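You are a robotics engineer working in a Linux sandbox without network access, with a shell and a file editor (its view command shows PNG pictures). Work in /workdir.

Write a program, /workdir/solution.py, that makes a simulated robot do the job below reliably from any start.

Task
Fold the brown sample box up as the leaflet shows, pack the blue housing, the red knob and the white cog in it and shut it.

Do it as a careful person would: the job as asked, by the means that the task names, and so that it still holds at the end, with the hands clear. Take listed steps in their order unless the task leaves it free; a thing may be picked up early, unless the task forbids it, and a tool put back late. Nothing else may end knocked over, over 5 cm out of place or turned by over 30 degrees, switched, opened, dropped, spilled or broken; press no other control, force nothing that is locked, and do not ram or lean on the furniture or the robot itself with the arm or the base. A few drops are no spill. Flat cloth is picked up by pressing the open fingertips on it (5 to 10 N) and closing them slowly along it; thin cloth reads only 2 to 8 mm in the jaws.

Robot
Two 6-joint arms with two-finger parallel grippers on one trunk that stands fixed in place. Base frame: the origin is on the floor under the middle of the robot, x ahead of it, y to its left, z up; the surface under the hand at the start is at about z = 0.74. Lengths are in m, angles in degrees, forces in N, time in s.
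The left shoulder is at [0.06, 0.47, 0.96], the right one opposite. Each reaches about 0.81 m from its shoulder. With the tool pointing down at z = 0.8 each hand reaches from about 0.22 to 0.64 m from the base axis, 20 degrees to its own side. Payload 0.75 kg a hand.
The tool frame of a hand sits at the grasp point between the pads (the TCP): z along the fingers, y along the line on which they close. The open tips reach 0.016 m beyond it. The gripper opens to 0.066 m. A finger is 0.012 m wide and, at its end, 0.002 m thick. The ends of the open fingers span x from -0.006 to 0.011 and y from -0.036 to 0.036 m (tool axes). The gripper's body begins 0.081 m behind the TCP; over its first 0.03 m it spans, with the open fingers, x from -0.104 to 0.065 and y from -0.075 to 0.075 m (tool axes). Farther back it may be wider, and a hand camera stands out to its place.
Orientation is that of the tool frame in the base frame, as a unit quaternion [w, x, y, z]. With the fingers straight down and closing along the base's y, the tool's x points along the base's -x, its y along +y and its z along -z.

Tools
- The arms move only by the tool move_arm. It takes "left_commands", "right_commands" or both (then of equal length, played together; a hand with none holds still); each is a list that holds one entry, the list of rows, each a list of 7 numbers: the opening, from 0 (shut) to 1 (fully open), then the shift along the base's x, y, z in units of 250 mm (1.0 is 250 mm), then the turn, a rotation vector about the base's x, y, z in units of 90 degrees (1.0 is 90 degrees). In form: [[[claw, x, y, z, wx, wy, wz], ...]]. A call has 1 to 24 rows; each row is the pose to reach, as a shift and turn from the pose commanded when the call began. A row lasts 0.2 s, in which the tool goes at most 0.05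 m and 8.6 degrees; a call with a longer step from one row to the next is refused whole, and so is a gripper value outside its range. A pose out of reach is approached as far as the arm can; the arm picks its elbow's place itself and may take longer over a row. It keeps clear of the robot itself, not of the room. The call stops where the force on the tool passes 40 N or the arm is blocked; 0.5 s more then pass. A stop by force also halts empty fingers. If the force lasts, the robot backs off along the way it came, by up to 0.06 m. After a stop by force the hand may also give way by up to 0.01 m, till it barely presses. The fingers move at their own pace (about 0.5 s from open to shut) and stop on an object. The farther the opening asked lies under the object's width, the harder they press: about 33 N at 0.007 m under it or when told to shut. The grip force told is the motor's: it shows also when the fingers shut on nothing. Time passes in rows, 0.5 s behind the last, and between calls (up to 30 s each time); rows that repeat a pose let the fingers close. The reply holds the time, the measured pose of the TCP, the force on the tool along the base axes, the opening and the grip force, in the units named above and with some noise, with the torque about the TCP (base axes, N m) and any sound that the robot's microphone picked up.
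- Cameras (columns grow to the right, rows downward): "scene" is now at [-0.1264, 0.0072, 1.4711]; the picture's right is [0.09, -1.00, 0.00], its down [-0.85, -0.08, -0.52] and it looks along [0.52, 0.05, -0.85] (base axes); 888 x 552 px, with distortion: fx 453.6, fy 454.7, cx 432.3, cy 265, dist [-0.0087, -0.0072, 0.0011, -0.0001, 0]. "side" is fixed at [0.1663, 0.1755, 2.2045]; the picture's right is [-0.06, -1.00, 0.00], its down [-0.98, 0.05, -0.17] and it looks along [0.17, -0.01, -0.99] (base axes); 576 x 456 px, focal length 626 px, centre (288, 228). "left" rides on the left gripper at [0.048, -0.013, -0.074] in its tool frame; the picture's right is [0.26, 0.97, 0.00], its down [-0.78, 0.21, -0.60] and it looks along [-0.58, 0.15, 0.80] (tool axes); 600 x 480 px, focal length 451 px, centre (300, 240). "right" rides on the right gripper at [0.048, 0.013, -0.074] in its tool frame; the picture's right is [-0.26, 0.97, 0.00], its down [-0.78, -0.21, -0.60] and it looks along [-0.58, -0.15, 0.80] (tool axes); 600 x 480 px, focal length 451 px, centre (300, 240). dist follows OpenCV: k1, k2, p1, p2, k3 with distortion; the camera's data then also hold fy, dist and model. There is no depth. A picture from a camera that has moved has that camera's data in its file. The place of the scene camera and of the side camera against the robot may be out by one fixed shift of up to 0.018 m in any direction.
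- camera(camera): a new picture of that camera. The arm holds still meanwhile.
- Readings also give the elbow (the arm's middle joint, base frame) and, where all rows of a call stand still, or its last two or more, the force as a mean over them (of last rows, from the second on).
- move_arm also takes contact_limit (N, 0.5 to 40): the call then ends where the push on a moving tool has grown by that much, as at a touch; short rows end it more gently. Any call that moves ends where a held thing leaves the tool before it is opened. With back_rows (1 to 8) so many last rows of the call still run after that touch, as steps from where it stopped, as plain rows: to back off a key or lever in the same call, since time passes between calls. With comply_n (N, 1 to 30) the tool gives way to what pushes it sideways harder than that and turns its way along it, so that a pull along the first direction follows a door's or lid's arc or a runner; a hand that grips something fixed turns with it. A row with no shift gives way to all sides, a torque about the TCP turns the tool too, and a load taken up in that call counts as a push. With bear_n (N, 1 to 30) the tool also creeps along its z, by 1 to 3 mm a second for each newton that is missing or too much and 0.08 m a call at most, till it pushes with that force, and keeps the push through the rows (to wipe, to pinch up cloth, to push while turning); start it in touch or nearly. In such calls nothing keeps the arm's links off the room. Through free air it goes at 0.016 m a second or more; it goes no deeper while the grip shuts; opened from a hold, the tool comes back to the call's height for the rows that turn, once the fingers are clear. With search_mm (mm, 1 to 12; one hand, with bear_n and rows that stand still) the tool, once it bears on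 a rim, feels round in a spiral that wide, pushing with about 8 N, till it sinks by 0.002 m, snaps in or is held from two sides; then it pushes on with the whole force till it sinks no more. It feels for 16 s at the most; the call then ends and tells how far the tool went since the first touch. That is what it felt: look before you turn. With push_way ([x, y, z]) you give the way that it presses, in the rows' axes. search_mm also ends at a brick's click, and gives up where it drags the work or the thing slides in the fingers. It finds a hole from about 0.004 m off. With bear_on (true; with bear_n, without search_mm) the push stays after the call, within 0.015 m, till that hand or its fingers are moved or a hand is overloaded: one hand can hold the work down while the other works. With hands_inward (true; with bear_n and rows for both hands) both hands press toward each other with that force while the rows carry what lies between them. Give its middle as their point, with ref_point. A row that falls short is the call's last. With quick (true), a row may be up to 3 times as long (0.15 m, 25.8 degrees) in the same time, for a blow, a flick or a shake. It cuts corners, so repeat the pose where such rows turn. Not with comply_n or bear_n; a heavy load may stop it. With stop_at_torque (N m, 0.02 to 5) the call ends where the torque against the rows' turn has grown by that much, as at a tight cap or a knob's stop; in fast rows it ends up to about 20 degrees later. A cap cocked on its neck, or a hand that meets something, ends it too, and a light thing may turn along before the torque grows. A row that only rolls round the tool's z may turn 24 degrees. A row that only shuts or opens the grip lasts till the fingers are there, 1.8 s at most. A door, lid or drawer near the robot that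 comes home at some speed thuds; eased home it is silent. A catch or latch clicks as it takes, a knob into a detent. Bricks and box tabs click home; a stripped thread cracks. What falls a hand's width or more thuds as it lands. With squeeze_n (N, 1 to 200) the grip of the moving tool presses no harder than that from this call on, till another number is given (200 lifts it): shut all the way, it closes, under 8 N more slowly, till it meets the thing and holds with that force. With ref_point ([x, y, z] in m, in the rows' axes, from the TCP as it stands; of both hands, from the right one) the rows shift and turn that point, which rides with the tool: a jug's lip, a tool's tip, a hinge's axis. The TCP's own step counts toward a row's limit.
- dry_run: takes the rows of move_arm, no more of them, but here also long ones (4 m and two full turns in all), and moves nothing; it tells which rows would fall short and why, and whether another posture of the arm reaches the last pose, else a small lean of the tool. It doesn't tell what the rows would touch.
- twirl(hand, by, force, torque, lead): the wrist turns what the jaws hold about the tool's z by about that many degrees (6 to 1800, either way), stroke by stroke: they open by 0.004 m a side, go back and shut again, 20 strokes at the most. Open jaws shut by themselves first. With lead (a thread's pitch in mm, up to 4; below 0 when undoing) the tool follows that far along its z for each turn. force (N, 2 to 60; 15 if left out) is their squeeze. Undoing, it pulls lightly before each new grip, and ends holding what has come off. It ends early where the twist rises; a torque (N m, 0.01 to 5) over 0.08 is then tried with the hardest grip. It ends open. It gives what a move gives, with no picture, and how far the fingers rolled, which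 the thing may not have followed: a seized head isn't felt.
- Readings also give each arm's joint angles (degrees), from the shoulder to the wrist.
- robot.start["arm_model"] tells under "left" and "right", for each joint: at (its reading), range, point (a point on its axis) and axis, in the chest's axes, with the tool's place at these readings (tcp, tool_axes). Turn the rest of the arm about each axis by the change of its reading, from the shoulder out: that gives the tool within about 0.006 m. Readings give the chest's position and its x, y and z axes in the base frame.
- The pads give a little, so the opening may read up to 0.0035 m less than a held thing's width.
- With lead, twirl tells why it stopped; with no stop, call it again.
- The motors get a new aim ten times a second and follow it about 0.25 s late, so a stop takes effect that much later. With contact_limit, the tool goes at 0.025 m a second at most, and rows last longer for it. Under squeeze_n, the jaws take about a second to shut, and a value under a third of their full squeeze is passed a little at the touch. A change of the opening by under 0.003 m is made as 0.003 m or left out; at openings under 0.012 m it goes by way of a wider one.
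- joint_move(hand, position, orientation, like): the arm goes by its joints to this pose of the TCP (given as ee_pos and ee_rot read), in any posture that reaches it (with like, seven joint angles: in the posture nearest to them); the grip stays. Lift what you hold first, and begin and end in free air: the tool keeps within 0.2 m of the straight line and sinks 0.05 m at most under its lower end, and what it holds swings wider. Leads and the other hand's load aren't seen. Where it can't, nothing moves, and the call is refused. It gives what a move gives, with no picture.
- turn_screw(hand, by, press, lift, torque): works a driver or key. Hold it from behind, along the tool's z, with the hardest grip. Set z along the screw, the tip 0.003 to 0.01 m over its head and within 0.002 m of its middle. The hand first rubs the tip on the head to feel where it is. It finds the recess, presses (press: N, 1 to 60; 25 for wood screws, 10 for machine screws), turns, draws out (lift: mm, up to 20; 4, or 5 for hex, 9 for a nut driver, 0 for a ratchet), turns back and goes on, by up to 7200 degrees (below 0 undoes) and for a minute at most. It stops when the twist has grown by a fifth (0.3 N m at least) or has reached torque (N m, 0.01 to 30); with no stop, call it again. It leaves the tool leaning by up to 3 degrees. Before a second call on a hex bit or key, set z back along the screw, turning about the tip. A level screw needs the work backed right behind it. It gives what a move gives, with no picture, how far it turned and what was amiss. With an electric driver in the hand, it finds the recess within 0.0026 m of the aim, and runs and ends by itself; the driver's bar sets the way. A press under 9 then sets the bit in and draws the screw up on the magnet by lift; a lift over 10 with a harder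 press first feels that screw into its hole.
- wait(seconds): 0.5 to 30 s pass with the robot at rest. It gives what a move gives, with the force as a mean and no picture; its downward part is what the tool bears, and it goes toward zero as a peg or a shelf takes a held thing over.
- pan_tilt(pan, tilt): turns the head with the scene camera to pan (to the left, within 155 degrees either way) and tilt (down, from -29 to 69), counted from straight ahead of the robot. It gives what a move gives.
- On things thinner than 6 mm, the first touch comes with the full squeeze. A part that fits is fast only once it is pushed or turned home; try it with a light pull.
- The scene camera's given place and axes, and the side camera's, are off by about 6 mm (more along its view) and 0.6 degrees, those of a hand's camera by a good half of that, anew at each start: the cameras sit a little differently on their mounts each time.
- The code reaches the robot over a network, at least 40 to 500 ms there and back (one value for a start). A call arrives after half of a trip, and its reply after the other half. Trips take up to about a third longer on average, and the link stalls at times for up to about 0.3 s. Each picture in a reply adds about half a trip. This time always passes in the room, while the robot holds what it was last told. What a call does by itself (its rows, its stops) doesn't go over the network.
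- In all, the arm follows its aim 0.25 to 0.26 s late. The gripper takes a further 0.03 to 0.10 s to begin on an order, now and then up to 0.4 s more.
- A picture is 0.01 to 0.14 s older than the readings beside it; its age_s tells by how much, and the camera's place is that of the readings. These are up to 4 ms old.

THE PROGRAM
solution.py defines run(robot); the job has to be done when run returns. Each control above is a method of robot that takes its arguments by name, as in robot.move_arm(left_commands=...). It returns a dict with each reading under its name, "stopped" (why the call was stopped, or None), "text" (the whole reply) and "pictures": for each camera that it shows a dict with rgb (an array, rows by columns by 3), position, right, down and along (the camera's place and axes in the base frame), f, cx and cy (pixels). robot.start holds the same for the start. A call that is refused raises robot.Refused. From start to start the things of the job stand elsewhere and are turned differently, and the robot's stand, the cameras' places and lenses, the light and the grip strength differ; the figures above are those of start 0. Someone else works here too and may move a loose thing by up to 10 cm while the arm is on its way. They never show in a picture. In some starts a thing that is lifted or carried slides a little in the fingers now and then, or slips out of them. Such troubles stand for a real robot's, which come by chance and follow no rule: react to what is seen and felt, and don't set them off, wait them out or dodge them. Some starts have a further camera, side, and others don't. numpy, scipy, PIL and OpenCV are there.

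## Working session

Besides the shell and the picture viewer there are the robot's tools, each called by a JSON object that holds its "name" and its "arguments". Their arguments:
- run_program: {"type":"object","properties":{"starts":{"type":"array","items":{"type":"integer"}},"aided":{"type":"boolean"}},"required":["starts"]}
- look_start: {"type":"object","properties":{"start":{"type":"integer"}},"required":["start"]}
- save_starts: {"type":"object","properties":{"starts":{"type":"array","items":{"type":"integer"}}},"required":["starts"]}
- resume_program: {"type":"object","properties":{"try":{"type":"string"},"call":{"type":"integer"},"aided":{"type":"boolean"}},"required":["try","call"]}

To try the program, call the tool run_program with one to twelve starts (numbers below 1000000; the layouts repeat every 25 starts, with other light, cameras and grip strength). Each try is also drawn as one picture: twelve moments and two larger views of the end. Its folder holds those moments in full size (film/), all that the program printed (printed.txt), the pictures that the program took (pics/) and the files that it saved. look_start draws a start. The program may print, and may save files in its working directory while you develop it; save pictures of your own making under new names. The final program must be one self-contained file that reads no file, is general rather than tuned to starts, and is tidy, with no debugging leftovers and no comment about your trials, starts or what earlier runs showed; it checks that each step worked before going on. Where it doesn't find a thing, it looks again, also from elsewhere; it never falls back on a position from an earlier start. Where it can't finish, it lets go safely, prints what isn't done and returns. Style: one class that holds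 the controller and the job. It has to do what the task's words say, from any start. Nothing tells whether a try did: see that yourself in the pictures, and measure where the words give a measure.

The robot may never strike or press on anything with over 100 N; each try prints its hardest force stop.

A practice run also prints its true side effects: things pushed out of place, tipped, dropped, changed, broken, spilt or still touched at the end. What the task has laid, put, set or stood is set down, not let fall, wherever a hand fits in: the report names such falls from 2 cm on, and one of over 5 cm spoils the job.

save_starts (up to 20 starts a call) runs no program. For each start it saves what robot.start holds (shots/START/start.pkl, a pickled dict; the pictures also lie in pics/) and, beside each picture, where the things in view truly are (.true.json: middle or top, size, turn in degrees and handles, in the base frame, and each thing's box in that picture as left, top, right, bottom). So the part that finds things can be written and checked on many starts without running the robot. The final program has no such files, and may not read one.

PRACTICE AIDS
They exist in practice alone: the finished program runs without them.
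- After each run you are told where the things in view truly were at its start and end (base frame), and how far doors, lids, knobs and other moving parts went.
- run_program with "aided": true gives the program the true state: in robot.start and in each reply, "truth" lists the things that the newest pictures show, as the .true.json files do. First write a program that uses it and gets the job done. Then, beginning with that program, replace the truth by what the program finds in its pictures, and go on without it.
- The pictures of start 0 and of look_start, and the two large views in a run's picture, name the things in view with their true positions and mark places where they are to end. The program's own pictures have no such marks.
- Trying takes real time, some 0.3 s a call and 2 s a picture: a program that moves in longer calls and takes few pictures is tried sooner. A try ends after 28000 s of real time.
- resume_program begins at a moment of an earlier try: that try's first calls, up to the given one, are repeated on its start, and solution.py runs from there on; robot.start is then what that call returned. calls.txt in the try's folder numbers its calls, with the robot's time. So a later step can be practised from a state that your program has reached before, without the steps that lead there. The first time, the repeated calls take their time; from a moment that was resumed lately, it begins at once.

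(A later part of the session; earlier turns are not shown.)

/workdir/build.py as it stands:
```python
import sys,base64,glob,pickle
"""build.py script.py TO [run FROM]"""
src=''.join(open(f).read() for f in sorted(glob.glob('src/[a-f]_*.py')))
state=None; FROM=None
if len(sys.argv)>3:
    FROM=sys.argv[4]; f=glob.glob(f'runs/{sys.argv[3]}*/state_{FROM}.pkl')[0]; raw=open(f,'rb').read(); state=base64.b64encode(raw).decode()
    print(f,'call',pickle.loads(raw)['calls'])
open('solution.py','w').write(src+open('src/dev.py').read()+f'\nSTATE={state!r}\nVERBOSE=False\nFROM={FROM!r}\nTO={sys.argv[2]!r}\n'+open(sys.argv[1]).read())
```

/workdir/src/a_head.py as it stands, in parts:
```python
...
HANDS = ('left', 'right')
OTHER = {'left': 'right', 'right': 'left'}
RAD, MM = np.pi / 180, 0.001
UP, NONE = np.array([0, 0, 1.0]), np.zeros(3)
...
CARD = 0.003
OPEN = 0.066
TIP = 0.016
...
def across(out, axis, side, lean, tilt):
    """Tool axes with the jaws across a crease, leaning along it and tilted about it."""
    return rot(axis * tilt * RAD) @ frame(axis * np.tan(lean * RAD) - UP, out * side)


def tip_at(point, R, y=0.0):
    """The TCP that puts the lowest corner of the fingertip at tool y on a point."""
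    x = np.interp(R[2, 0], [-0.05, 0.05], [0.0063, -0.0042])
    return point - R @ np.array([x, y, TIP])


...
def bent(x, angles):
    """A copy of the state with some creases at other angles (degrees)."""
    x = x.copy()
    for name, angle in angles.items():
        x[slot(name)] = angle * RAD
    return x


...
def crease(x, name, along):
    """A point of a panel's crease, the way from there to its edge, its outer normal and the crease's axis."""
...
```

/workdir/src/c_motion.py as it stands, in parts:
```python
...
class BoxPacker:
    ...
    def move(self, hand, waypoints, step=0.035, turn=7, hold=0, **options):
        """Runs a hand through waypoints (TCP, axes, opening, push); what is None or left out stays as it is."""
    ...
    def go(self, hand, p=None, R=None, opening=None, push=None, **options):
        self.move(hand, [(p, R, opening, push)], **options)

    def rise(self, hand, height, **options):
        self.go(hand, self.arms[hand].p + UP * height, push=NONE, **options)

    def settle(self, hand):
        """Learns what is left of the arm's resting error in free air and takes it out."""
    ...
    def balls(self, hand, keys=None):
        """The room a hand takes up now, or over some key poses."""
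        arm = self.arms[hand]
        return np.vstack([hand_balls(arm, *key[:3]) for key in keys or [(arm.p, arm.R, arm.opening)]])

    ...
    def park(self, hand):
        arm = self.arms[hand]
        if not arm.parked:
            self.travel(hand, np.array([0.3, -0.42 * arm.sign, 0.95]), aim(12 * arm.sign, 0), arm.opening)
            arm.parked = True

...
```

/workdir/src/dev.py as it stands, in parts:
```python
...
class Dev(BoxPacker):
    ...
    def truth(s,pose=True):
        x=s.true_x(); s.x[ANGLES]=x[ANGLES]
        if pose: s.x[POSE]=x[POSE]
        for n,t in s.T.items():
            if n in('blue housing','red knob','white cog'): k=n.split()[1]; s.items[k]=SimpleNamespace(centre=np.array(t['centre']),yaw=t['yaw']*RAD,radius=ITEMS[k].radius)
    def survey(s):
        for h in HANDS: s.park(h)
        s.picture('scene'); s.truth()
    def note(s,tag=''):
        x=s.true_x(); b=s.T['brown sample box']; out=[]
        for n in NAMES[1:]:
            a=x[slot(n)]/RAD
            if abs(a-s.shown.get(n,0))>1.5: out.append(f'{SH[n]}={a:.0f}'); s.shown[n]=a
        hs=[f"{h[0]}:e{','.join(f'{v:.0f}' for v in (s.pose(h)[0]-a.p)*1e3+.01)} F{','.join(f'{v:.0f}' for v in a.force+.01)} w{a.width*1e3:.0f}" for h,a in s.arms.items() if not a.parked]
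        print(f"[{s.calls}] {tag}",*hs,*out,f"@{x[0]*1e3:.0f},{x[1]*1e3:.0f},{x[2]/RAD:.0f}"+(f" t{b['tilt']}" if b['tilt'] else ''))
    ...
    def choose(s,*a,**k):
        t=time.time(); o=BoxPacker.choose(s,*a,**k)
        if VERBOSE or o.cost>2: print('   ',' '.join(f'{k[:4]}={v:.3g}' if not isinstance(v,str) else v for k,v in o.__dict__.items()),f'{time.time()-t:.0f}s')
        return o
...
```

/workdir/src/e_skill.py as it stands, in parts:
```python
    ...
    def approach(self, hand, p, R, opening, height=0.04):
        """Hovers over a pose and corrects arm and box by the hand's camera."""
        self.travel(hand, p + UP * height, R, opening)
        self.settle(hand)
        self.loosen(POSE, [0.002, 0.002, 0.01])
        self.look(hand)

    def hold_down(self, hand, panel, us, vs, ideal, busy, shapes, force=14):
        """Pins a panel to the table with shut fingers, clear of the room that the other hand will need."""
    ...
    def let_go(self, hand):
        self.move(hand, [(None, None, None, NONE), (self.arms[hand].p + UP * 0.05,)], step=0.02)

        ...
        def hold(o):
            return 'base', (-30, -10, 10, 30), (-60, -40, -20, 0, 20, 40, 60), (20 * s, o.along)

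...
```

```bash
cd /workdir && cat src/e_skill.py src/dev.py dev/s1.py
```

```text
    # ------------------------------------------------------------ skills

    def angle(self, *names):
        return sum(self.x[slot(name)] for name in names) / RAD

    def approach(self, hand, p, R, opening, height=0.04):
        """Hovers over a pose and corrects arm and box by the hand's camera."""
        self.travel(hand, p + UP * height, R, opening)
        self.settle(hand)
        self.loosen(POSE, [0.002, 0.002, 0.01])
        self.look(hand)

    def hold_down(self, hand, panel, us, vs, ideal, busy, shapes, force=14):
        """Pins a panel to the table with shut fingers, clear of the room that the other hand will need."""
        def pose(o):
            point = on_panel(self.x, panel, o.u, o.v, 1.5)
            R = aim(self.heading(hand, point) + o.turn, o.lean, o.roll)
            return tip_at(point, R), R

        def keys(o):
            p, R = pose(o)
            return [(p, R, 0, x) for x in shapes] + [(p + UP * 0.04, R, 0, self.x)]

        o = self.choose(keys, lambda o: np.hypot(o.u - ideal[0], o.v - ideal[1]) / 80 + abs(o.turn) / 200
                        + abs(o.lean - 25) / 100 + abs(o.roll) / 400, busy, hand=[hand], u=us, v=vs,
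                        turn=(0, 20, -20, 40, -40, 60, -60), lean=(15, 25, 35, 45), roll=(0, 45, -45, 90, -90))
        self.park(OTHER[hand])
        self.approach(hand, *pose(o), 0)
        p, R = pose(o)
        self.go(hand, p + UP * 0.008, R, step=0.02, hold=1)
        self.settle(hand)
        self.arms[hand].at = np.array([0, 0, TIP])
        self.move(hand, [(p,), (None, None, None, -UP * force)], step=0.005, hold=1)

    def let_go(self, hand):
        self.move(hand, [(None, None, None, NONE), (self.arms[hand].p + UP * 0.05,)], step=0.02)

    def lift_flap(self, name, length, spots, hands=HANDS):
        """Pinches a flat flap between its edge and the card behind its crease, and rolls it off the table."""
        span, final = (length + 13) * MM, 38

        def pose(o, width, tilt, dz=0.0, outer=False):
            c, _, _, axis = crease(self.x, name, o.along)
            out = np.cross(UP, axis)
            R = across(out, axis, o.side, o.lean, tilt)
            point = c + out * (length + 2.5) * MM + UP * (TABLE + dz - c[2])
            if outer:
                return tip_at(point, R, o.side * width / 2), R
            return tip_at(point - out * span + UP * CARD, R, -o.side * width / 2), R

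        o = self.choose(lambda o: [(*pose(o, span, tilt), span, self.x) for tilt in (0, final)],
                        lambda o: abs(o.lean) / 15 + spots.index(o.along) / 30,
                        hand=hands, along=spots, side=(1, -1), lean=(0, 8, -8, 16, -16, 24, -24, 32, -32))
        hand, arm = o.hand, self.arms[o.hand]
        self.park(OTHER[hand])
        self.approach(hand, *pose(o, span, 0), span)
        self.go(hand, *pose(o, span, 0, 0.007), hold=1, step=0.015)
        self.settle(hand)

        def height(y):
            p, R = self.pose(hand)
            return p[2] - tip_at(NONE, R, y)[2]

        inner, outer = -o.side * span / 2, o.side * span / 2
        arm.at = np.array([0, inner, TIP])
        self.move(hand, [pose(o, span, 0), (None, None, None, -UP * 8.5)], hold=1, step=0.005)
        on_card = height(inner)
        dz = on_card - TABLE - CARD
        arm.at = np.array([0, outer, TIP])
        self.go(hand, *pose(o, span, -6, dz, True), hold=1, turn=3)
        on_table = height(outer)
        level = np.arcsin(np.clip((on_table - on_card + CARD) / span, -0.15, 0.15)) / RAD - CARD / span / RAD
        arm.at = np.array([0, inner * 0.9, TIP])
        self.go(hand, *pose(o, span, level + 0.4, dz), push=-UP * 18, hold=1, turn=2)
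        for _ in range(2):
            error = (height(outer) - on_table - height(inner) + on_card) / span / RAD - 0.4
            if abs(error) < 0.35:
                break
            level -= np.clip(error, -3, 3)
            self.go(hand, *pose(o, span, level + 0.4, dz), hold=1)
        self.go(hand, *pose(o, span - 0.003, level + 0.4, dz), (length + 3) * MM, hold=3, squeeze_n=10)
        self.note('squeeze')
        width = arm.width
        self.move(hand, [(*pose(o, width - max(0, tilt - 15) * 0.2 * MM, tilt, dz), (length + np.interp(tilt, [6, 20], [3, -10])) * MM)
                         for tilt in (level + 2, level + 5, 10, 17, 24, 31, final)], turn=8)
        self.note('rolled')
        grip = arm.width
        self.move(hand, [(None, None, None, -UP * 3), (None, None, grip), (arm.p + UP * 0.004, None, None, NONE),
                         (arm.p + UP * 0.012, None, grip + 0.006), (arm.p + UP * 0.03, None, OPEN), (arm.p + UP * 0.06,)])
        return hand

    def sweep(self, name, length, spots, shapes, hold, hands=HANDS, tilts=(0,), dwell=0):
        """Carries a raised flap's edge through some shapes with one finger while the other hand pins the box."""
        def pose(o, shape, back=0.0, force=1.0):
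            x = bent(self.x, shape)
            c, way, normal, axis = crease(x, name, o.along)
            out = np.cross(UP, axis)
            slope = (np.arctan2(way[2], way @ out) / RAD + 90) % 360 - 90
            R, down = across(out, axis, o.side, o.lean, o.tilt), -rot(axis * o.tilt * RAD) @ UP
            edge = c + way * length * MM + normal * CARD / 2
            depth = np.interp(slope, [20, 60, 90, 150], [0.014, 0.022, 0.02, 0.013])
            if slope <= 90 + o.tilt:
                point = edge + down * min(depth, (edge[2] - TABLE - 0.004) / -down[2])
                push = np.cross(axis, down) * -np.interp(slope - o.tilt, [60, 90], [6, 3])
            else:
                point, push = edge - way * depth, -normal * np.interp(slope, [90, 150], [3, 7])
            return tip_at(point + out * back, R, o.side * OPEN / 2), R, OPEN, push * force, x

        def keys(o):
            return [(p, R, w, x) for p, R, w, _, x in (pose(o, shape) for shape in shapes[::-3] + shapes[:1])]

        o = self.choose(keys, lambda o: abs(abs(o.lean) - 15) / 40 + spots.index(o.along) / 20 + tilts.index(o.tilt) / 5,
                        hand=hands, along=spots, side=(1, -1), lean=(0, 15, -15, 25, -25, 35, -35), tilt=tilts)
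        hand = o.hand
        self.hold_down(OTHER[hand], *hold(o), self.balls(hand, keys(o)), [key[3] for key in keys(o)])
        self.approach(hand, *pose(o, shapes[0], 0.009)[:3])
        self.go(hand, *pose(o, shapes[0], 0.009)[:3], step=0.02, hold=1)
        self.settle(hand)
        self.arms[hand].at = np.array([0, o.side * OPEN / 2, 0.01])
        self.move(hand, [pose(o, shapes[0], 0, 0)[:4], pose(o, shapes[0])[:4]], step=0.005, hold=1)
        self.move(hand, [pose(o, shape)[:4] for shape in shapes[1:]], hold=1)
        self.dwell(dwell)
        back = [shape for shape in shapes[::-1] if sum(shape.values()) > 0.45 * sum(shapes[-1].values())]
        self.move(hand, [pose(o, shape, 0, 0)[:4] for shape in back] + [pose(o, back[-1], 0.012, 0)[:4]])
        self.rise(hand, 0.06)
        self.park(hand)
        self.let_go(OTHER[hand])

    def dwell(self, seconds):
        """Keeps a fold pressed, so that its crease sets."""
        while seconds > 0:
            self.read(self.robot.wait(seconds=float(np.clip(seconds, 0.5, 30))))
            seconds -= 30

    def arc(self, name, goal):
        start = self.angle(name)
        return [{name: a} for a in np.linspace(start, goal, int(abs(goal - start) / 8) + 2)]

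    def fold_side(self, name, goal=138, dwell=10):
        s = -1 if name.startswith('left') else 1

        def hold(o):
            return 'base', (-30, -10, 10, 30), (-60, -40, -20, 0, 20, 40, 60), (20 * s, o.along)

        self.sweep(name, 53, (-30, 30, -50, 50, -65, 65), self.arc(name, goal), hold, dwell=dwell)

    def fold_ear(self, name, goal=145, dwell=3):
        u = -117 if name.startswith('left') else 117
        end = -1 if 'front' in name else 1
        shapes = [{name: a} for a in np.linspace(self.angle(name) - 18, goal, 16)]

        def pose(o, shape):
            x = bent(self.x, shape)
            c, way, normal, _ = crease(x, name, u)
            R = aim(self.x[2] / RAD - 90 * end + o.turn, o.lean, o.roll)
            return tip_at(c + way * 0.04 + normal * 0.005, R), R, 0, x

        def keys(o):
            return [pose(o, shape) for shape in shapes[::3]]

        o = self.choose(keys, lambda o: abs(o.turn) / 80 + abs(o.lean - 25) / 40 + abs(o.roll) / 300, hand=HANDS,
                        turn=(0, 20, -20, 40, -40), lean=(15, 25, 35), roll=(0, 45, -45, 90, -90))
        hand = o.hand
        self.hold_down(OTHER[hand], 'base', (-30, 0, 30), (-50, -25, 0, 25, 50), (0, 0), self.balls(hand, keys(o)),
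                       [key[3] for key in keys(o)], 12)
        self.approach(hand, *pose(o, shapes[0])[:3], 0.05)
        self.go(hand, *pose(o, shapes[0])[:3], step=0.02, hold=1)
        self.settle(hand)
        self.move(hand, [pose(o, shape)[:3] for shape in shapes[1:]], hold=1)
        self.dwell(dwell)
        self.move(hand, [pose(o, shape)[:3] for shape in shapes[::-1] if shape[name] > 45])
        self.rise(hand, 0.06)
        self.park(hand)
        self.let_go(OTHER[hand])

    def raise_front(self):
        start = [self.angle(name) for name in FRONT]
        shapes = [dict(zip(FRONT, [np.interp(t, [0, 0.25, 1], [a, max(a, mid), end])
                                   for a, mid, end in zip(start, (15, 18, 18), (88, 45, 45))]))
                  for t in np.linspace(0, 1, 17)]
        self.sweep('inner wall', 49.4, (0, 15, -15), shapes, lambda o: ('base', (-30, 0, 30), (-20, 10, 35, 55), (0, -20)),
                   tilts=(-45, -35, -25), dwell=3)

    def roll_front(self):
        """With one finger behind the front wall and one on the inner wall, rolls the wall over and clicks it home."""
        wall, top = self.angle('front wall'), self.angle('wall top', 'inner wall')
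        stages = np.array([(wall - 8, top - 5, 38, 58), (max(wall, 70), max(top, 70), 38, 58), (88, 90, 38, 58),
                           (91, 115, 33, 58), (91, 140, 22, 58), (91, 165, 15, 58), (91, 176, 14, 58)])
        stages = [a + (b - a) * t for a, b in zip(stages, stages[1:]) for t in (0, 1 / 3, 2 / 3)] + [stages[-1]]

        def pose(o, stage):
            wall, top, low, steepest = stage
            x = bent(self.x, dict(zip(FRONT, (wall, top / 2, top / 2))))
            c, way, normal, axis = crease(x, 'front wall', o.along)
            lower, out = c + way * low * MM + normal * CARD / 2, np.cross(UP, axis)
            c, way, normal, _ = crease(x, 'inner wall', o.along)
            upper = c + way * 0.039 + normal * CARD / 2
            tilt = min(np.arctan2((upper - lower)[2], (lower - upper) @ out) / RAD, steepest)
            R, width = across(out, axis, o.side, o.lean, -tilt), np.linalg.norm(upper - lower)
            return tip_at(upper, R, -o.side * width / 2), R, width, x

        def keys(o):
            return [pose(o, stage) for stage in stages[::3]]

        o = self.choose(keys, lambda o: abs(o.along) / 100 + abs(o.lean) / 30, hand=HANDS, along=(0, 15, -15),
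                        side=(1, -1), lean=(0, 10, -10, 20, -20))
        hand = o.hand
        self.hold_down(OTHER[hand], 'base', (-30, 0, 30), (10, 35, 55), (0, 10), self.balls(hand, keys(o)),
                       [key[3] for key in keys(o)])
        p, R, width, _ = pose(o, stages[0])
        self.approach(hand, p - R[:, 2] * 0.03, R, width, 0)
        self.go(hand, *pose(o, stages[0])[:3], step=0.02, hold=1)
        self.settle(hand)
        for i in range(1, len(stages), 3):
            self.move(hand, [pose(o, stage)[:3] for stage in stages[i:i + 3]], step=0.008, turn=5, hold=1, squeeze_n=20)
            self.note('roll')
        self.go(hand, opening=0, hold=5, squeeze_n=25)
        self.note('pinch')
        self.go(hand, opening=0.03, hold=3)
        self.note('open')
        self.rise(hand, 0.07)
        self.park(hand)
        self.let_go(OTHER[hand])

    def slide_box(self, name, goal):
        """Takes the box by an upright wall and slides it as far towards a pose as one grip allows."""
        change = np.r_[goal[:2] - self.x[:2], wrap(goal[2] - self.x[2])]

        def pose(o, share):
            x = self.x.copy()
            x[POSE] += change * share
            c, way, _, axis = crease(x, name, o.along)
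            R = across(np.cross(UP, axis), axis, o.side, o.lean, self.angle(name) - 90)
            return tip_at(c + way * 0.026, R), R, 0.02, x

        def keys(o):
            return [pose(o, o.share * t) for t in (0, 0.5, 1)]

        o = self.choose(keys, lambda o: abs(o.along) / 150 + abs(o.lean) / 60 + 4 * (1 - o.share), hand=HANDS,
                        along=(0, 40, -40), side=(1, -1), lean=(0, 15, -15, 30, -30, 40, -40), share=(1, 0.7, 0.4))
        hand = o.hand
        self.park(OTHER[hand])
        self.approach(hand, *pose(o, 0)[:2], 0.04, 0.05)
        self.go(hand, *pose(o, 0)[:2], step=0.02, hold=1)
        self.settle(hand)
        self.go(hand, opening=0, hold=5, squeeze_n=15)
        self.move(hand, [pose(o, share)[:2] for share in np.linspace(0, o.share, 9)[1:]], step=0.012, turn=3, hold=1)
        self.x[POSE] += change * o.share
        self.go(hand, opening=0.04, hold=2)
        self.rise(hand, 0.06)
        return hand

    def fold_wing(self, name, goal=165, dwell=20):
        s = -1 if name.startswith('left') else 1
        self.sweep(name, 45, (235, 250, 215, 200), self.arc(name, goal),
                   lambda o: ('lid', (-30, -10, 10, 30), (150, 170, 190, 215, 245, 270), (15 * s, o.along)), dwell=dwell)

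    def fold_flap(self, goal=165, dwell=20):
        self.sweep('lid flap', 43.5, (0, 25, -25, 45, -45), self.arc('lid flap', goal),
                   lambda o: ('lid', (-45, -20, 0, 20, 45), (150, 170, 190, 210), (0, 220)), tilts=(-15, 0, -25), dwell=dwell)

    def raise_lid(self):
        """Takes the lid by its flap and bends it up far enough for a finger to get under it."""
        start = self.angle('back wall'), self.angle('lid')
        flap = self.angle('lid flap')

        def pose(o, t):
            wall, lid = start[0] + (36 - start[0]) * t, start[1] + (20 - start[1]) * t
            x = bent(self.x, {'back wall': wall, 'lid': lid, 'lid flap': flap - 15 * t})
            c, way, _, axis = crease(x, 'lid flap', o.along)
            R = across(np.cross(UP, axis), axis, o.side, o.lean, wall + lid + flap - 15 * t - 90)
            return tip_at(c + way * 0.02, R), R, 0.004, x

        def keys(o):
            return [pose(o, t) for t in (0, 0.5, 1)]

        o = self.choose(keys, lambda o: abs(o.along) / 100 + abs(o.lean) / 40, hand=HANDS, along=(0, 25, -25),
                        side=(1, -1), lean=(0, 15, -15, 30, -30))
        hand = o.hand
        self.hold_tray(OTHER[hand], 40, keys(o))
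        p, R = pose(o, 0)[:2]
        self.approach(hand, p - R[:, 2] * 0.05, R, 0.03, 0)
        self.go(hand, p, step=0.02, hold=1)
        self.settle(hand)
        self.go(hand, opening=0, hold=5, squeeze_n=15)
        self.move(hand, [pose(o, t)[:2] for t in np.linspace(0, 1, 11)[1:]], hold=1)
        self.dwell(5)
        self.move(hand, [pose(o, t)[:2] for t in np.linspace(1, 0.35, 6)[1:]])
        self.go(hand, opening=0.03, hold=2)
        self.go(hand, self.arms[hand].p - self.arms[hand].R[:, 2] * 0.05)
        self.park(hand)
        self.let_go(OTHER[hand])

    def hold_tray(self, hand, v, keys):
        self.hold_down(hand, 'base', (-60, -45, -20, 0, 20, 45, 60), (-40, -25, -10, 10, 35, 55), (0, v),
                       self.balls(OTHER[hand], keys), [key[3] for key in keys])

    def shut_lid(self):
        """Pushes the lid up from below, slides down to its crease to stand the back wall up, and closes it."""
        wall, lid = self.angle('back wall'), self.angle('lid')
        stages = np.array([(wall - 5, lid - 4, 135, 55), (max(wall, 35), max(lid, 20), 135, 55), (55, 30, 110, 60),
                           (72, 30, 60, 60), (88, 28, 32, 55), (93, 50, 32, 45), (93, 70, 32, 35), (93, 92, 32, 30)])
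        stages = [a + (b - a) * t for a, b in zip(stages, stages[1:]) for t in (0, 1 / 3, 2 / 3)] + [stages[-1]]

        def pose(o, stage):
            wall, lid, radius, lean = stage
            x = bent(self.x, {'back wall': wall, 'lid': lid})
            c, way, normal, _ = crease(x, 'lid', 0)
            R = aim(self.x[2] / RAD - 90 + o.turn, lean, o.roll)
            return c + way * radius * MM + normal * 0.004 - R[:, 2] * TIP, R, 0, x

        def keys(o):
            return [pose(o, stage) for stage in stages[::3]]

        o = self.choose(keys, lambda o: abs(o.turn) / 40 + abs(o.roll) / 200, hand=HANDS, turn=(0, 15, -15, 30, -30),
                        roll=(0, 45, -45, 90, -90))
        hand = o.hand
        self.hold_tray(OTHER[hand], -25, keys(o)[:5])
        p, R = pose(o, stages[0])[:2]
        self.approach(hand, p + on_panel(self.x, 'base', 0, 50) - on_panel(self.x, 'base', 0, 0), R, 0, 0)
        self.go(hand, p, step=0.02, hold=1)
        for i in range(1, len(stages), 3):
            self.move(hand, [pose(o, stage)[:2] for stage in stages[i:i + 3]], step=0.012, hold=1)
            self.note('lid')
            if i == 10:
                self.let_go(OTHER[hand])
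                self.x = pose(o, stages[12])[3]
                self.park(OTHER[hand])
            if i >= 13:
                self.picture('scene')
        self.dwell(5)
        self.rise(hand, 0.08)

    def transfer(self, name, spots):
        """Picks an item up and sets it down on the best of some spots, carrying it as low as can be."""
        item = self.items[name]
        del self.items[name]
        oblong = name == 'housing'

        def pose(o, spot, spin=0):
            ahead = self.heading(o.hand, item.centre)
            if oblong:
                ahead += (item.yaw / RAD - ahead + 90) % 180 - 90
            R = aim(ahead + o.turn + spin, o.lean)
            return spot + UP * (ITEMS[name].grip + 0.004) - R[:, 2] * 0.012, R

        foot = np.r_[item.centre[:2], TABLE]

        def keys(o):
            return [(*pose(o, foot), OPEN, self.x), (*pose(o, spots[o.spot], o.spin), ITEMS[name].width + 0.008, self.x)]

        try:
            o = self.choose(keys, lambda o: o.spot / 10 + abs(o.turn) / 200 + abs(o.spin) / 300 + abs(o.lean) / 40, hand=HANDS,
                            spot=range(len(spots)), turn=(0,) if oblong else (0, 30, -30, 60, -60, 90, -90),
                            spin=(0, 30, -30, 60, -60, 90, -90), lean=(0, 10, -10, 20, -20, 30, 40))
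        finally:
            self.items[name] = item
        hand, arm = o.hand, self.arms[o.hand]
        self.park(OTHER[hand])
        self.travel(hand, pose(o, foot)[0] + UP * 0.06, pose(o, foot)[1], OPEN)
        self.settle(hand)
        self.picture(hand)
        self.go(hand, *pose(o, foot), step=0.02, hold=1)
        self.settle(hand)
        self.go(hand, opening=0, hold=5, squeeze_n=18)
        self.note('gripped')
        del self.items[name]
        (p0, R0), (p1, R1) = pose(o, foot), pose(o, spots[o.spot], o.spin)
        ring = np.array([[np.cos(a), np.sin(a), 0, 0] for a in np.arange(10) * np.pi / 5]) * item.radius
        route, heights = [], []
        for t in np.linspace(0, 1, int(np.linalg.norm(p1 - p0) / 0.015) + 3):
            p, R = p0 + (p1 - p0) * t, rot_z(o.spin * RAD * t) @ R0
            balls = np.vstack([hand_balls(arm, p, R, arm.width), ring + [*(foot + (spots[o.spot] - foot) * t), 0]])
            route.append((p, R))
            heights.append(next((h for h in np.arange(0.014, 0.2, 0.006)
                                 if self.clearance(balls + [0, 0, h, 0], self.x, ()).min() > 0.008), 0.2))
        heights = [max(heights[max(0, i - 1):i + 2]) for i in range(len(heights))]
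        self.move(hand, [(p + UP * h, R) for (p, R), h in zip(route, heights)], step=0.025, hold=1)
        self.settle(hand)
        self.go(hand, p1, step=0.012, hold=1)
        self.note('set down')
        self.go(hand, opening=min(OPEN, arm.width + 0.01), hold=2)
        item.centre = spots[o.spot] + UP * 0.01
        self.items[name] = item
        self.rise(hand, 0.07, step=0.025)


import pickle, base64, time, traceback
np.set_printoptions(suppress=True,linewidth=200,precision=2)
SH={'left front ear':'lfe','right front ear':'rfe','left back ear':'lbe','right back ear':'rbe','left side':'ls','right side':'rs','front wall':'fw','wall top':'wt','inner wall':'iw','back wall':'bw','lid':'lid','left lid wing':'lw','right lid wing':'rw','lid flap':'fl'}
class Tap:
    def __init__(s,r,job): s.r,s.job,s.start,s.Refused=r,job,r.start,r.Refused
    def __getattr__(s,n):
        def f(**kw):
            r=getattr(s.r,n)(**kw); s.job.tap(n,r); return r
        return f
class Dev(BoxPacker):
    def __init__(s,robot,state=None):
        s.T={}; s.calls=0; s.log=[]; s.shown={}; s.tap('start',robot.start); s.calls=0
        if state: s.__dict__.update(pickle.loads(base64.b64decode(state))); s.robot=Tap(robot,s); s.log=[]
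        else: BoxPacker.__init__(s,Tap(robot,s))
    def tap(s,n,r):
        s.calls+=1
        for t in r.get('truth') or []: s.T[t['name']]=t
        for l in r.get('text','').split('\n'):
            if any(k in l for k in('click','thud','sound','crack')) and n!='start': print('   SOUND',l[:150])
        s.log.append({k:v for k,v in r.items() if k!='pictures'}|{'call':s.calls,'cams':{c:{k:v for k,v in p.items() if k!='rgb'} for c,p in r.get('pictures',{}).items()},'T':dict(s.T),
          'state':pickle.dumps({k:v for k,v in s.__dict__.items() if k in('x','spread','arms','items','leaflet')}) if n=='camera' else None})
    def true_x(s):
        x=np.zeros(17); b=s.T.get('brown sample box')
        if b: x[:3]=[*b['centre'][:2],b['yaw']*RAD]
        for n,t in s.T.items():
            if 'now' in t: x[slot(n[17:])]=t['now']*RAD
        return x
    def truth(s,pose=True):
        x=s.true_x(); s.x[ANGLES]=x[ANGLES]
        if pose: s.x[POSE]=x[POSE]
        for n,t in s.T.items():
            if n in('blue housing','red knob','white cog'): k=n.split()[1]; s.items[k]=SimpleNamespace(centre=np.array(t['centre']),yaw=t['yaw']*RAD,radius=ITEMS[k].radius)
    def survey(s):
        for h in HANDS: s.park(h)
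        s.picture('scene'); s.truth()
    def note(s,tag=''):
        x=s.true_x(); b=s.T['brown sample box']; out=[]
        for n in NAMES[1:]:
            a=x[slot(n)]/RAD
            if abs(a-s.shown.get(n,0))>1.5: out.append(f'{SH[n]}={a:.0f}'); s.shown[n]=a
        hs=[f"{h[0]}:e{','.join(f'{v:.0f}' for v in (s.pose(h)[0]-a.p)*1e3+.01)} F{','.join(f'{v:.0f}' for v in a.force+.01)} w{a.width*1e3:.0f}" for h,a in s.arms.items() if not a.parked]
        print(f"[{s.calls}] {tag}",*hs,*out,f"@{x[0]*1e3:.0f},{x[1]*1e3:.0f},{x[2]/RAD:.0f}"+(f" t{b['tilt']}" if b['tilt'] else ''))
    def dwell(s,t):
        s.note('peak'); BoxPacker.dwell(s,t)
    def choose(s,*a,**k):
        t=time.time(); o=BoxPacker.choose(s,*a,**k)
        if VERBOSE or o.cost>2: print('   ',' '.join(f'{k[:4]}={v:.3g}' if not isinstance(v,str) else v for k,v in o.__dict__.items()),f'{time.time()-t:.0f}s')
        return o
    def mark(s,tag):
        s.note('== '+tag); pickle.dump({k:v for k,v in s.__dict__.items() if k not in('robot','log')},open(f'state_{tag}.pkl','wb'))
def run(robot):
    j=Dev(robot,STATE)
    try: script(j)
    except Exception as e: print(repr(e)[:300],[(f.name,f.lineno) for f in traceback.extract_tb(e.__traceback__)][-4:]); j.note('fail')
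    pickle.dump(j.log,open('log.pkl','wb'))
def lift(j,name,L,spots,names=None,need=14):
    for _ in range(4):
        j.lift_flap(name,L,spots); j.survey(); j.note('lift')
        if j.angle(*(names or [name]))>need: return
    raise RuntimeError('no lift')
def first(j):
    j.truth(); j.robot.pan_tilt(pan=0,tilt=55); j.survey()
    for h in HANDS: j.calibrate(h); j.park(h)
    j.transfer('cog',[np.array([.5,-.44,TABLE])]); j.survey(); j.transfer('knob',[np.array([.56,-.38,TABLE])]); j.survey()
def side(n):
    def f(j):
        lift(j,n,53,(-40,40,-60,60)); j.fold_side(n)
        if n=='left side': j.survey(); j.slide_box(n,np.array([.39,-.08,0]))
    return f
def wing(n): return lambda j:(lift(j,n,45,(225,205,245)),j.fold_wing(n))
def pack(j):
    for n,uv in(('housing',(0,32)),('knob',(42,-27)),('cog',(-42,-27))): j.transfer(n,[on_panel(j.x,'base',*uv,1.5)]); j.survey()
STEPS=[('first',first),('ls',side('left side')),('rs',side('right side'))]+[(SH[n],lambda j,n=n:j.fold_ear(n)) for n in('left front ear','right front ear','left back ear','right back ear')]+[
 ('iw',lambda j:lift(j,'inner wall',49.4,(0,15,-15),FRONT)),('raised',lambda j:j.raise_front()),('rolled',lambda j:j.roll_front()),('pack',pack),
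 ('lw',wing('left lid wing')),('rw',wing('right lid wing')),('fl',lambda j:(lift(j,'lid flap',43.5,(0,20,-20)),j.fold_flap())),('up',lambda j:j.raise_lid()),('shut',lambda j:j.shut_lid())]
def script(j):
    tags=[t for t,_ in STEPS]; a=tags.index(FROM)+1 if FROM else 0
    for t,f in STEPS[a:tags.index(TO)+1]: f(j); j.survey(); j.mark(t)
```

```bash
cd /workdir && cat dev/p1.py dev/lg.py last.sh; ls runs; ls runs/027_start4 runs/027_start4/pics | head -60
```

```text
class P(V):
    def hinge(s,n,along):
        """point on the hinge (mid-plane), outward direction when flat, normal of the parent, axis"""
        par,_,pt,ax=PANELS[n]; R,t=panel_frames(s.x[BOX],s.x[ANG])[par]; ax=np.array([*ax,0.]); c=np.array([*pt,0])/1000
        c=c-np.abs(ax)*c+np.abs(ax)*along/1000
        return R@c+t,R@np.cross(UP,ax),R[:,2],R@ax
    def strain(s,a,poses):
        q=a.qd; c=0
        for p,R in poses:
            q2=a.ik(p,R,q); w=np.linalg.norm(p-L3*R[:,2]-a.S)
            c=max(c,(w-.52)/.06,(30*RAD-q2[4])/(15*RAD),(q2[4]-110*RAD)/(15*RAD),(abs(q2[5])-140*RAD)/(30*RAD),(abs(q2[3])-100*RAD)/(60*RAD)); q=q2
        return c+.1*abs(q[5])
    def best(s,h,make,leans=(0,)):
        a=s.A[h]; opts=[(s.strain(a,make(sg,l))+abs(l)/50,sg,l) for sg in(1,-1) for l in leans]; return min(opts)[1:]
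    def grip_frame(s,out,axis,sg,lean,tilt):
        """jaws along out; tilt>0 turns the hand inward about the hinge"""
        return rot(axis*tilt*RAD)@frame(-UP+axis*np.tan(lean*RAD),out*sg)
    def tip(s,P,R,y):
        return at(P,R,y,x=.0063 if R[2,0]<-.05 else -.0042 if R[2,0]>.05 else .001)
    def lift(s,h,n,along,L=53,to=38,sq=9,N=12,leans=(0,10,-10,20,-20,30,-30),extra=0,test=None):
        a=s.A[h]
        def pose(sg,lean,w,phi,dz=0,first=False):
            c,out,_,axis=s.hinge(n,along); R=s.grip_frame(out,axis,sg,lean,phi)
            if first: return s.tip(c+out*(L+2.5)/1000+UP*(dz-.0015),R,sg*w/2000),R
            return s.tip(c+out*(L+2.5-66)/1000+UP*(dz+.0015),R,-sg*w/2000),R
        sg,lean=s.best(h,lambda sg,l:[pose(sg,l,60,p) for p in(0,to)],leans)
        s.go(h,*pose(sg,lean,66,0,.04),1,0*UP,hold=1,squeeze_n=200); s.settle(h); s.loosen(BOX,[.003,.003,.015]); s.look(h)
        s.go(h,*pose(sg,lean,66,0,.007),hold=1,step=.015); s.settle(h)
        def height(y):
            p,R=a.pose(); return p[2]-s.tip(0*UP,R,y)[2]
        a.at=np.array([0,-sg*.033,.016])
        s.path(**{h:[pose(sg,lean,66,0),(None,None,None,-UP*N*.7)]},hold=1,step=.005); z1=height(-sg*.033)
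        a.at=np.array([0,sg*.033,.016])
        s.go(h,*pose(sg,lean,66,-6,z1-TABLE-.003,True),hold=1,turn=3); z2=height(sg*.033)
        phi0=np.arcsin((z2-z1)/.066/np.cos(lean*RAD)*np.cos(lean*RAD))/RAD+extra; dz=z1-TABLE-.003
        a.at=np.array([0,-sg*.025,.016])
        s.go(h,*pose(sg,lean,66,phi0,dz),F=-UP*N,hold=1,turn=2)
        for _ in range(2):
            gap=height(sg*.033)-z2-(height(-sg*.033)-z1); print(f'z {(z1-TABLE)*1e3:.1f} {(z2-TABLE)*1e3:.1f} gap {gap*1e3:.2f}',end=' ')
            err=gap/.066/RAD-extra
            if abs(err)<.4: break
            phi0-=err; s.go(h,*pose(sg,lean,66,phi0,dz),hold=1)
        s.go(h,*pose(sg,lean,63,phi0,dz),(L-12)/66,hold=6,squeeze_n=sq)
        a.at=np.array([0,-sg*.03,.016]); w=a.width*1000
        if test:
            name=[k for k in s.T if SHORT.get(k[17:])==n][0]
            print(f'TRIAL {n} sg {sg} lean {lean} sq {sq} w {w:.1f} g {s.last[h+"_finger_force"]:.0f} Fz {a.force[2]:.0f} tip1 {(height(-sg*w/2000)-z1)*1e3:.1f} tip2 {(height(sg*w/2000)-z2)*1e3:.1f} |',end=' ')
            for ps in test:
                s.path(**{h:[pose(sg,lean,w,p,dz) for p in ps]}); th=s.T[name]['now']
                print(f'{(height(sg*w/2000)-z2)*1e3:.1f}:{L*np.sin(th*RAD):.1f}',end=' ')
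                if a.width*1000<w-5: print('SLIP',end=''); break
            print()
            s.go(h,F=0*UP); s.go(h,a.p+UP*.015,g=1,squeeze_n=200); s.go(h,a.p+UP*.05); s.truth_angles(); return
        s.path(**{h:[pose(sg,lean,w-max(0,p-15)*.12,p,dz) for p in np.r_[-1:6:2,8:to+.1:4]]},turn=8); s.say(h,'lifted')
        ok=a.width>.045
        if not ok:
            s.go(h,F=0*UP); s.go(h,a.p+UP*.02,g=1); return sg,lean,ok
        s.go(h,F=-UP*2); s.go(h,a.p+UP*.004,g=1,F=0*UP,hold=1,squeeze_n=200); s.go(h,a.p+UP*.04)
        return sg,lean,ok
    def clamp_pose(s,n,along,sg,lean,th,r=.012):
        c,out,nz,axis=s.hinge(n,along); R=s.grip_frame(out,axis,sg,lean,th-90)
        return s.tip(c+rot(axis*th*RAD)@out*r,R,0),R
    def hold(s,h,u,v,N=8,lean=35,head=None):
        a=s.A[h]; P=s.W(u,v,3); R=aim(a.heading(P) if head is None else head,lean); a.at=np.array([.006,0,.016])
        s.go(h,s.tip(P+UP*.07,R,0),R,0); s.go(h,s.tip(P+UP*.01,R,0),hold=1); s.settle(h)
        s.path(**{h:[(s.tip(P,R,0),),(None,None,None,-UP*N)]},step=.005,hold=1); s.say(h,'hold')
    def sweep_pose(s,n,along,L,sg,lean,th,tilt=0,depth=.018,w=66):
        c,out,nz,axis=s.hinge(n,along); R=s.grip_frame(out,axis,sg,lean,tilt); Q=rot(axis*th*RAD); d,m=Q@out,-Q@nz; z=-rot(axis*tilt*RAD)@UP
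        if th<=90+tilt:
            E=c+d*L/1000+m*.0015; T=E+z*min(depth,(E[2]-TABLE-.005)/-z[2])
        else: T=c+d*(L/1000-depth)+m*.0015
        return s.tip(T,R,sg*w/2000),R,w/66
    def sweep(s,h,n,along,L,sg,lean,th0,th1,Fin=7,approach=True,tilt=0):
        a=s.A[h]; c,out,nz,axis=s.hinge(n,along); R=s.grip_frame(out,axis,sg,lean,tilt); a.at=np.array([0,sg*.033,.01])
        def pose(th,back=0,F=0):
            Q=rot(axis*th*RAD); d,m=Q@out,-Q@nz; depth=np.interp(th,[20,60,90,150],[.014,.022,.02,.012])
            if th<=90: E=c+d*L/1000+m*.0015; T=E-UP*min(depth,E[2]-TABLE-.004)
            else: T=c+d*(L/1000-depth)+m*.0015
            return s.tip(T+out*back,R,sg*.033),R,1,(-out if th<=90 else -m)*F
        if approach:
            p=pose(th0,.008); s.go(h,p[0]+UP*.05,R,1,0*UP); s.go(h,*p,hold=1,step=.02); s.settle(h)
            s.path(**{h:[pose(th0),pose(th0,0,Fin)]},step=.005,hold=1); s.say(h,'touch')
        s.path(**{h:[pose(t,0,np.interp(t,[0,60,90],[Fin,Fin,3])) for t in np.linspace(th0,th1,int(abs(th1-th0)/8)+2)]},hold=1); s.say(h,f'sweep {th1}')
        return pose
import sys,pickle,glob,numpy as np
from scipy.spatial.transform import Rotation as Ro
d=glob.glob(f'/workdir/runs/{sys.argv[1]}*')[0]; L=pickle.load(open(d+'/log.pkl','rb')); a,b=int(sys.argv[2]),int(sys.argv[3]); h=sys.argv[4]
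SH={'left front ear':'lfe','right front ear':'rfe','left back ear':'lbe','right back ear':'rbe','left side':'ls','right side':'rs','front wall':'fw','wall top':'wt','inner wall':'iw','back wall':'bw','lid':'lid','left lid wing':'lw','right lid wing':'rw','lid flap':'fl'}
last={}
for l in L:
    if not a<=l['call']<=b: continue
    T=l['T']; ang={SH[n[17:]]:t['now'] for n,t in T.items() if 'now' in t}; ch=' '.join(f'{k}={v:.1f}' for k,v in ang.items() if abs(v-last.get(k,0))>.6); last.update({k:v for k,v in ang.items() if abs(v-last.get(k,0))>.6}); B=T['brown sample box']
    s=f"{l['call']} "
    if h+'_ee_pos' in l: s+=f"{np.round(np.array(l[h+'_ee_pos'])*1e3,1).tolist()} F{np.round(l[h+'_force']).astype(int).tolist()} w{l[h+'_gripper_width']*1e3:.1f} g{l[h+'_finger_force']:.0f}"
    else: s+=' '.join(l['cams'])
    print(s,ch,f"@{B['centre'][0]*1e3:.0f},{B['centre'][1]*1e3:.0f},{B['yaw']:.0f}",B['tilt'] or '')
#!/bin/bash
# prints what the newest run printed, without the planner's lines
d=$(ls -d /workdir/runs/* | tail -1); grep -v "^    .*cost=[01]" $d/printed.txt | tail -${1:-70} | cut -c1-220
002_start0
003_start0
004_start4
005_start4
006_start4
007_start4
008_start12
009_start2
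009_start4
010_start4
011_start0
011_start1
011_start4
012_start4
013_start4
014_start4
015_start3
016_start4
017_start4
018_start4
019_start4
020_start4
021_start4
022_start4
023_start4
024_start4
025_start4
026_start4
027_start4
runs/027_start4:
calls.txt
film
film.png
log.pkl
pics
printed.txt
solution.py
state_first.pkl

runs/027_start4/pics:
000_left.json
000_left.png
000_right.json
000_right.png
000_scene.json
000_scene.png
000_side.json
000_side.png
007_scene.json
007_scene.png
009_left.json
009_left.png
013_right.json
013_right.png
020_right.json
020_right.png
035_scene.json
035_scene.png
040_right.json
040_right.png
053_scene.json
053_scene.png
054_scene.json
054_scene.png
059_right.json
059_right.png
073_scene.json
073_scene.png
078_right.json
078_right.png
091_scene.json
091_scene.png
095_right.json
095_right.png
109_scene.json
109_scene.png
113_right.json
113_right.png
126_scene.json
126_scene.png
```

View /workdir/start0/pics/000_scene.png

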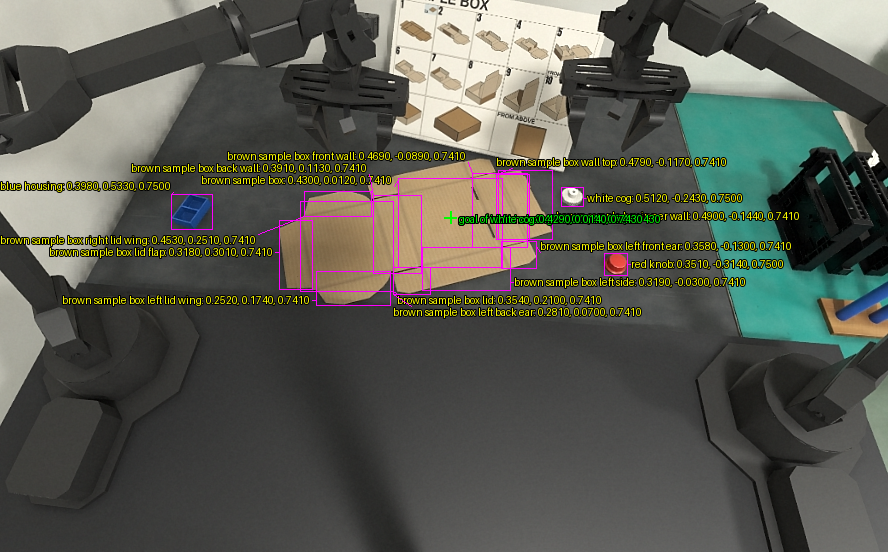

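```bash
cd /workdir && cat > dev/x1.py <<'EOF'
def pry(j,name,length,spots,hold,hands,trials):
    s=j
    def pose(o,th,back=0.,dz=0.,tilt=0):
        x=bent(s.x,{name:th}); c,way,normal,axis=crease(x,name,o.along); out=np.cross(UP,axis)
        R=across(out,axis,o.side,o.lean,tilt); edge=c+way*length*MM+normal*CARD/2
        return tip_at(edge+out*back+UP*dz,R,o.side*OPEN/2),R,OPEN,x,way,out
    def keys(o): return [pose(o,t,0,.004)[:4] for t in (0,45,90)]
    o=s.choose(keys,lambda o:abs(abs(o.lean)-8)/40+spots.index(o.along)/20,hand=hands,along=spots,side=(1,-1),lean=(0,8,-8,15,-15,25,-25,35,-35))
    print(o); hand=o.hand; arm=s.arms[hand]
    s.hold_down(OTHER[hand],*hold(o),s.balls(hand,keys(o)),[k[3] for k in keys(o)],18)
    s.approach(hand,*pose(o,0,.008)[:3])
    for F,top,tilt in trials:
        out=pose(o,0)[5]
        s.go(hand,*pose(o,0,.007,.007,tilt)[:3],step=.02,hold=1); s.settle(hand)
        arm.at=np.array([0,o.side*OPEN/2,TIP])
        s.move(hand,[(*pose(o,0,.007,0,tilt)[:3],NONE),(None,None,None,-UP*6)],step=.005,hold=1)
        dz=s.pose(hand)[0][2]-arm.p[2]
        s.move(hand,[(*pose(o,0,0,dz,tilt)[:3],-UP*4-out*3),(None,None,None,-UP*3-out*F)],step=.004,hold=1); s.note(f'F{F} tilt {tilt} dz{dz*1e3:.1f} in')
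        for part in ([0,3,6,10],[14,18,22,26,30]):
            if part[0]>top: break
            s.move(hand,[(*pose(o,t,0,dz,tilt)[:3],-pose(o,t)[4]*F) for t in part],hold=0); s.note(f'  to {part[-1]}')
        s.move(hand,[(*pose(o,top,.008,dz,tilt)[:3],NONE),pose(o,0,.012,.02,tilt)[:3]]); s.note('  rest')
        s.truth(False)
    s.rise(hand,.05); s.park(hand); s.let_go(OTHER[hand])
def script(j):
    for n,sg in(('left side',-1),('right side',1)):
        pry(j,n,53,(-30,30,-50,50),lambda o:('base',(-30,-10,10,30),(-60,-40,-20,0,20,40,60),(20*sg,o.along)),HANDS,[(6,10,0),(9,10,0),(12,10,0),(9,10,-15),(9,10,10),(9,30,0)])
        j.survey()
EOF
python3 build.py dev/x1.py x 027 first
```

```text
runs/027_start4/state_first.pkl call 43
```

```bash
cd /workdir && sed -n 1,60p runs/027_start4/calls.txt | cut -c1-140; cat runs/027_start4/printed.txt | head -20
```

```text
1 1.2 s pan_tilt
2 4.7 s move_arm
3 5.7 s joint_move
4 9.0 s move_arm
5 9.9 s joint_move
6 10.2 s camera
7 14.2 s move_arm
8 14.4 s camera
9 18.5 s move_arm
10 22.5 s move_arm
11 22.6 s camera
12 26.8 s move_arm
13 29.9 s move_arm
14 31.0 s move_arm
15 32.1 s move_arm
16 32.3 s camera
17 34.0 s move_arm
18 35.0 s move_arm
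19 36.2 s move_arm
20 39.1 s move_arm
21 44.6 s move_arm
22 45.7 s move_arm
23 46.8 s move_arm
24 48.2 s move_arm
25 49.7 s move_arm
26 51.0 s move_arm
27 54.3 s move_arm
28 54.5 s camera
29 58.3 s move_arm
30 59.5 s move_arm
31 60.6 s move_arm
32 60.8 s camera
33 62.4 s move_arm
34 65.7 s move_arm
35 68.6 s move_arm
36 69.8 s move_arm
37 70.9 s move_arm
38 72.2 s move_arm
39 73.5 s move_arm
40 74.8 s move_arm
41 78.5 s move_arm
42 78.8 s camera
43 79.1 s camera
44 82.8 s move_arm
45 83.9 s move_arm
46 85.0 s move_arm
47 85.2 s camera
48 86.9 s move_arm
49 88.0 s move_arm
50 89.2 s move_arm
51 90.7 s move_arm
52 92.1 s move_arm
53 93.6 s move_arm
54 95.1 s move_arm
55 97.2 s move_arm
56 99.1 s move_arm
57 103.3 s move_arm
58 103.5 s camera
59 107.2 s move_arm
60 108.3 s move_arm
[20] gripped r:e-1,1,-1 F0,0,5 w40 @435,-20,-2
[24] set down r:e-4,-1,-2 F-1,-0,4 w40 @435,-20,-2
[34] gripped r:e-1,-0,-2 F2,1,3 w32 @435,-20,-2
[38] set down r:e-0,1,-0 F-6,-1,3 w32 @435,-20,-2
[43] == first @435,-20,-2
[54] squeeze r:e-1,-1,0 F-7,-9,24 w61 @435,-20,-2
[55] rolled r:e2,-3,-5 F-3,-2,16 w44 @435,-20,-2
[58] lift @435,-20,-2
[69] squeeze r:e-1,-3,0 F-6,-10,27 w61 @435,-20,-2
[70] rolled r:e2,-5,-5 F-1,-3,18 w44 @435,-20,-2
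[73] lift @435,-20,-2
[84] squeeze r:e-1,-1,0 F-4,-7,24 w62 @435,-20,-2
[85] rolled r:e4,-4,-5 F-0,-2,15 w42 @435,-20,-2
[88] lift @435,-20,-2
[99] squeeze r:e-1,-1,0 F-4,-6,22 w60 @435,-20,-2
[100] rolled r:e1,-3,-4 F-3,-4,18 w44 @435,-20,-2
[103] lift @435,-20,-2
RuntimeError('no lift') [('run', 1045), ('script', 1075), ('f', 1064), ('lift', 1057)]
[103] fail @435,-20,-2
```

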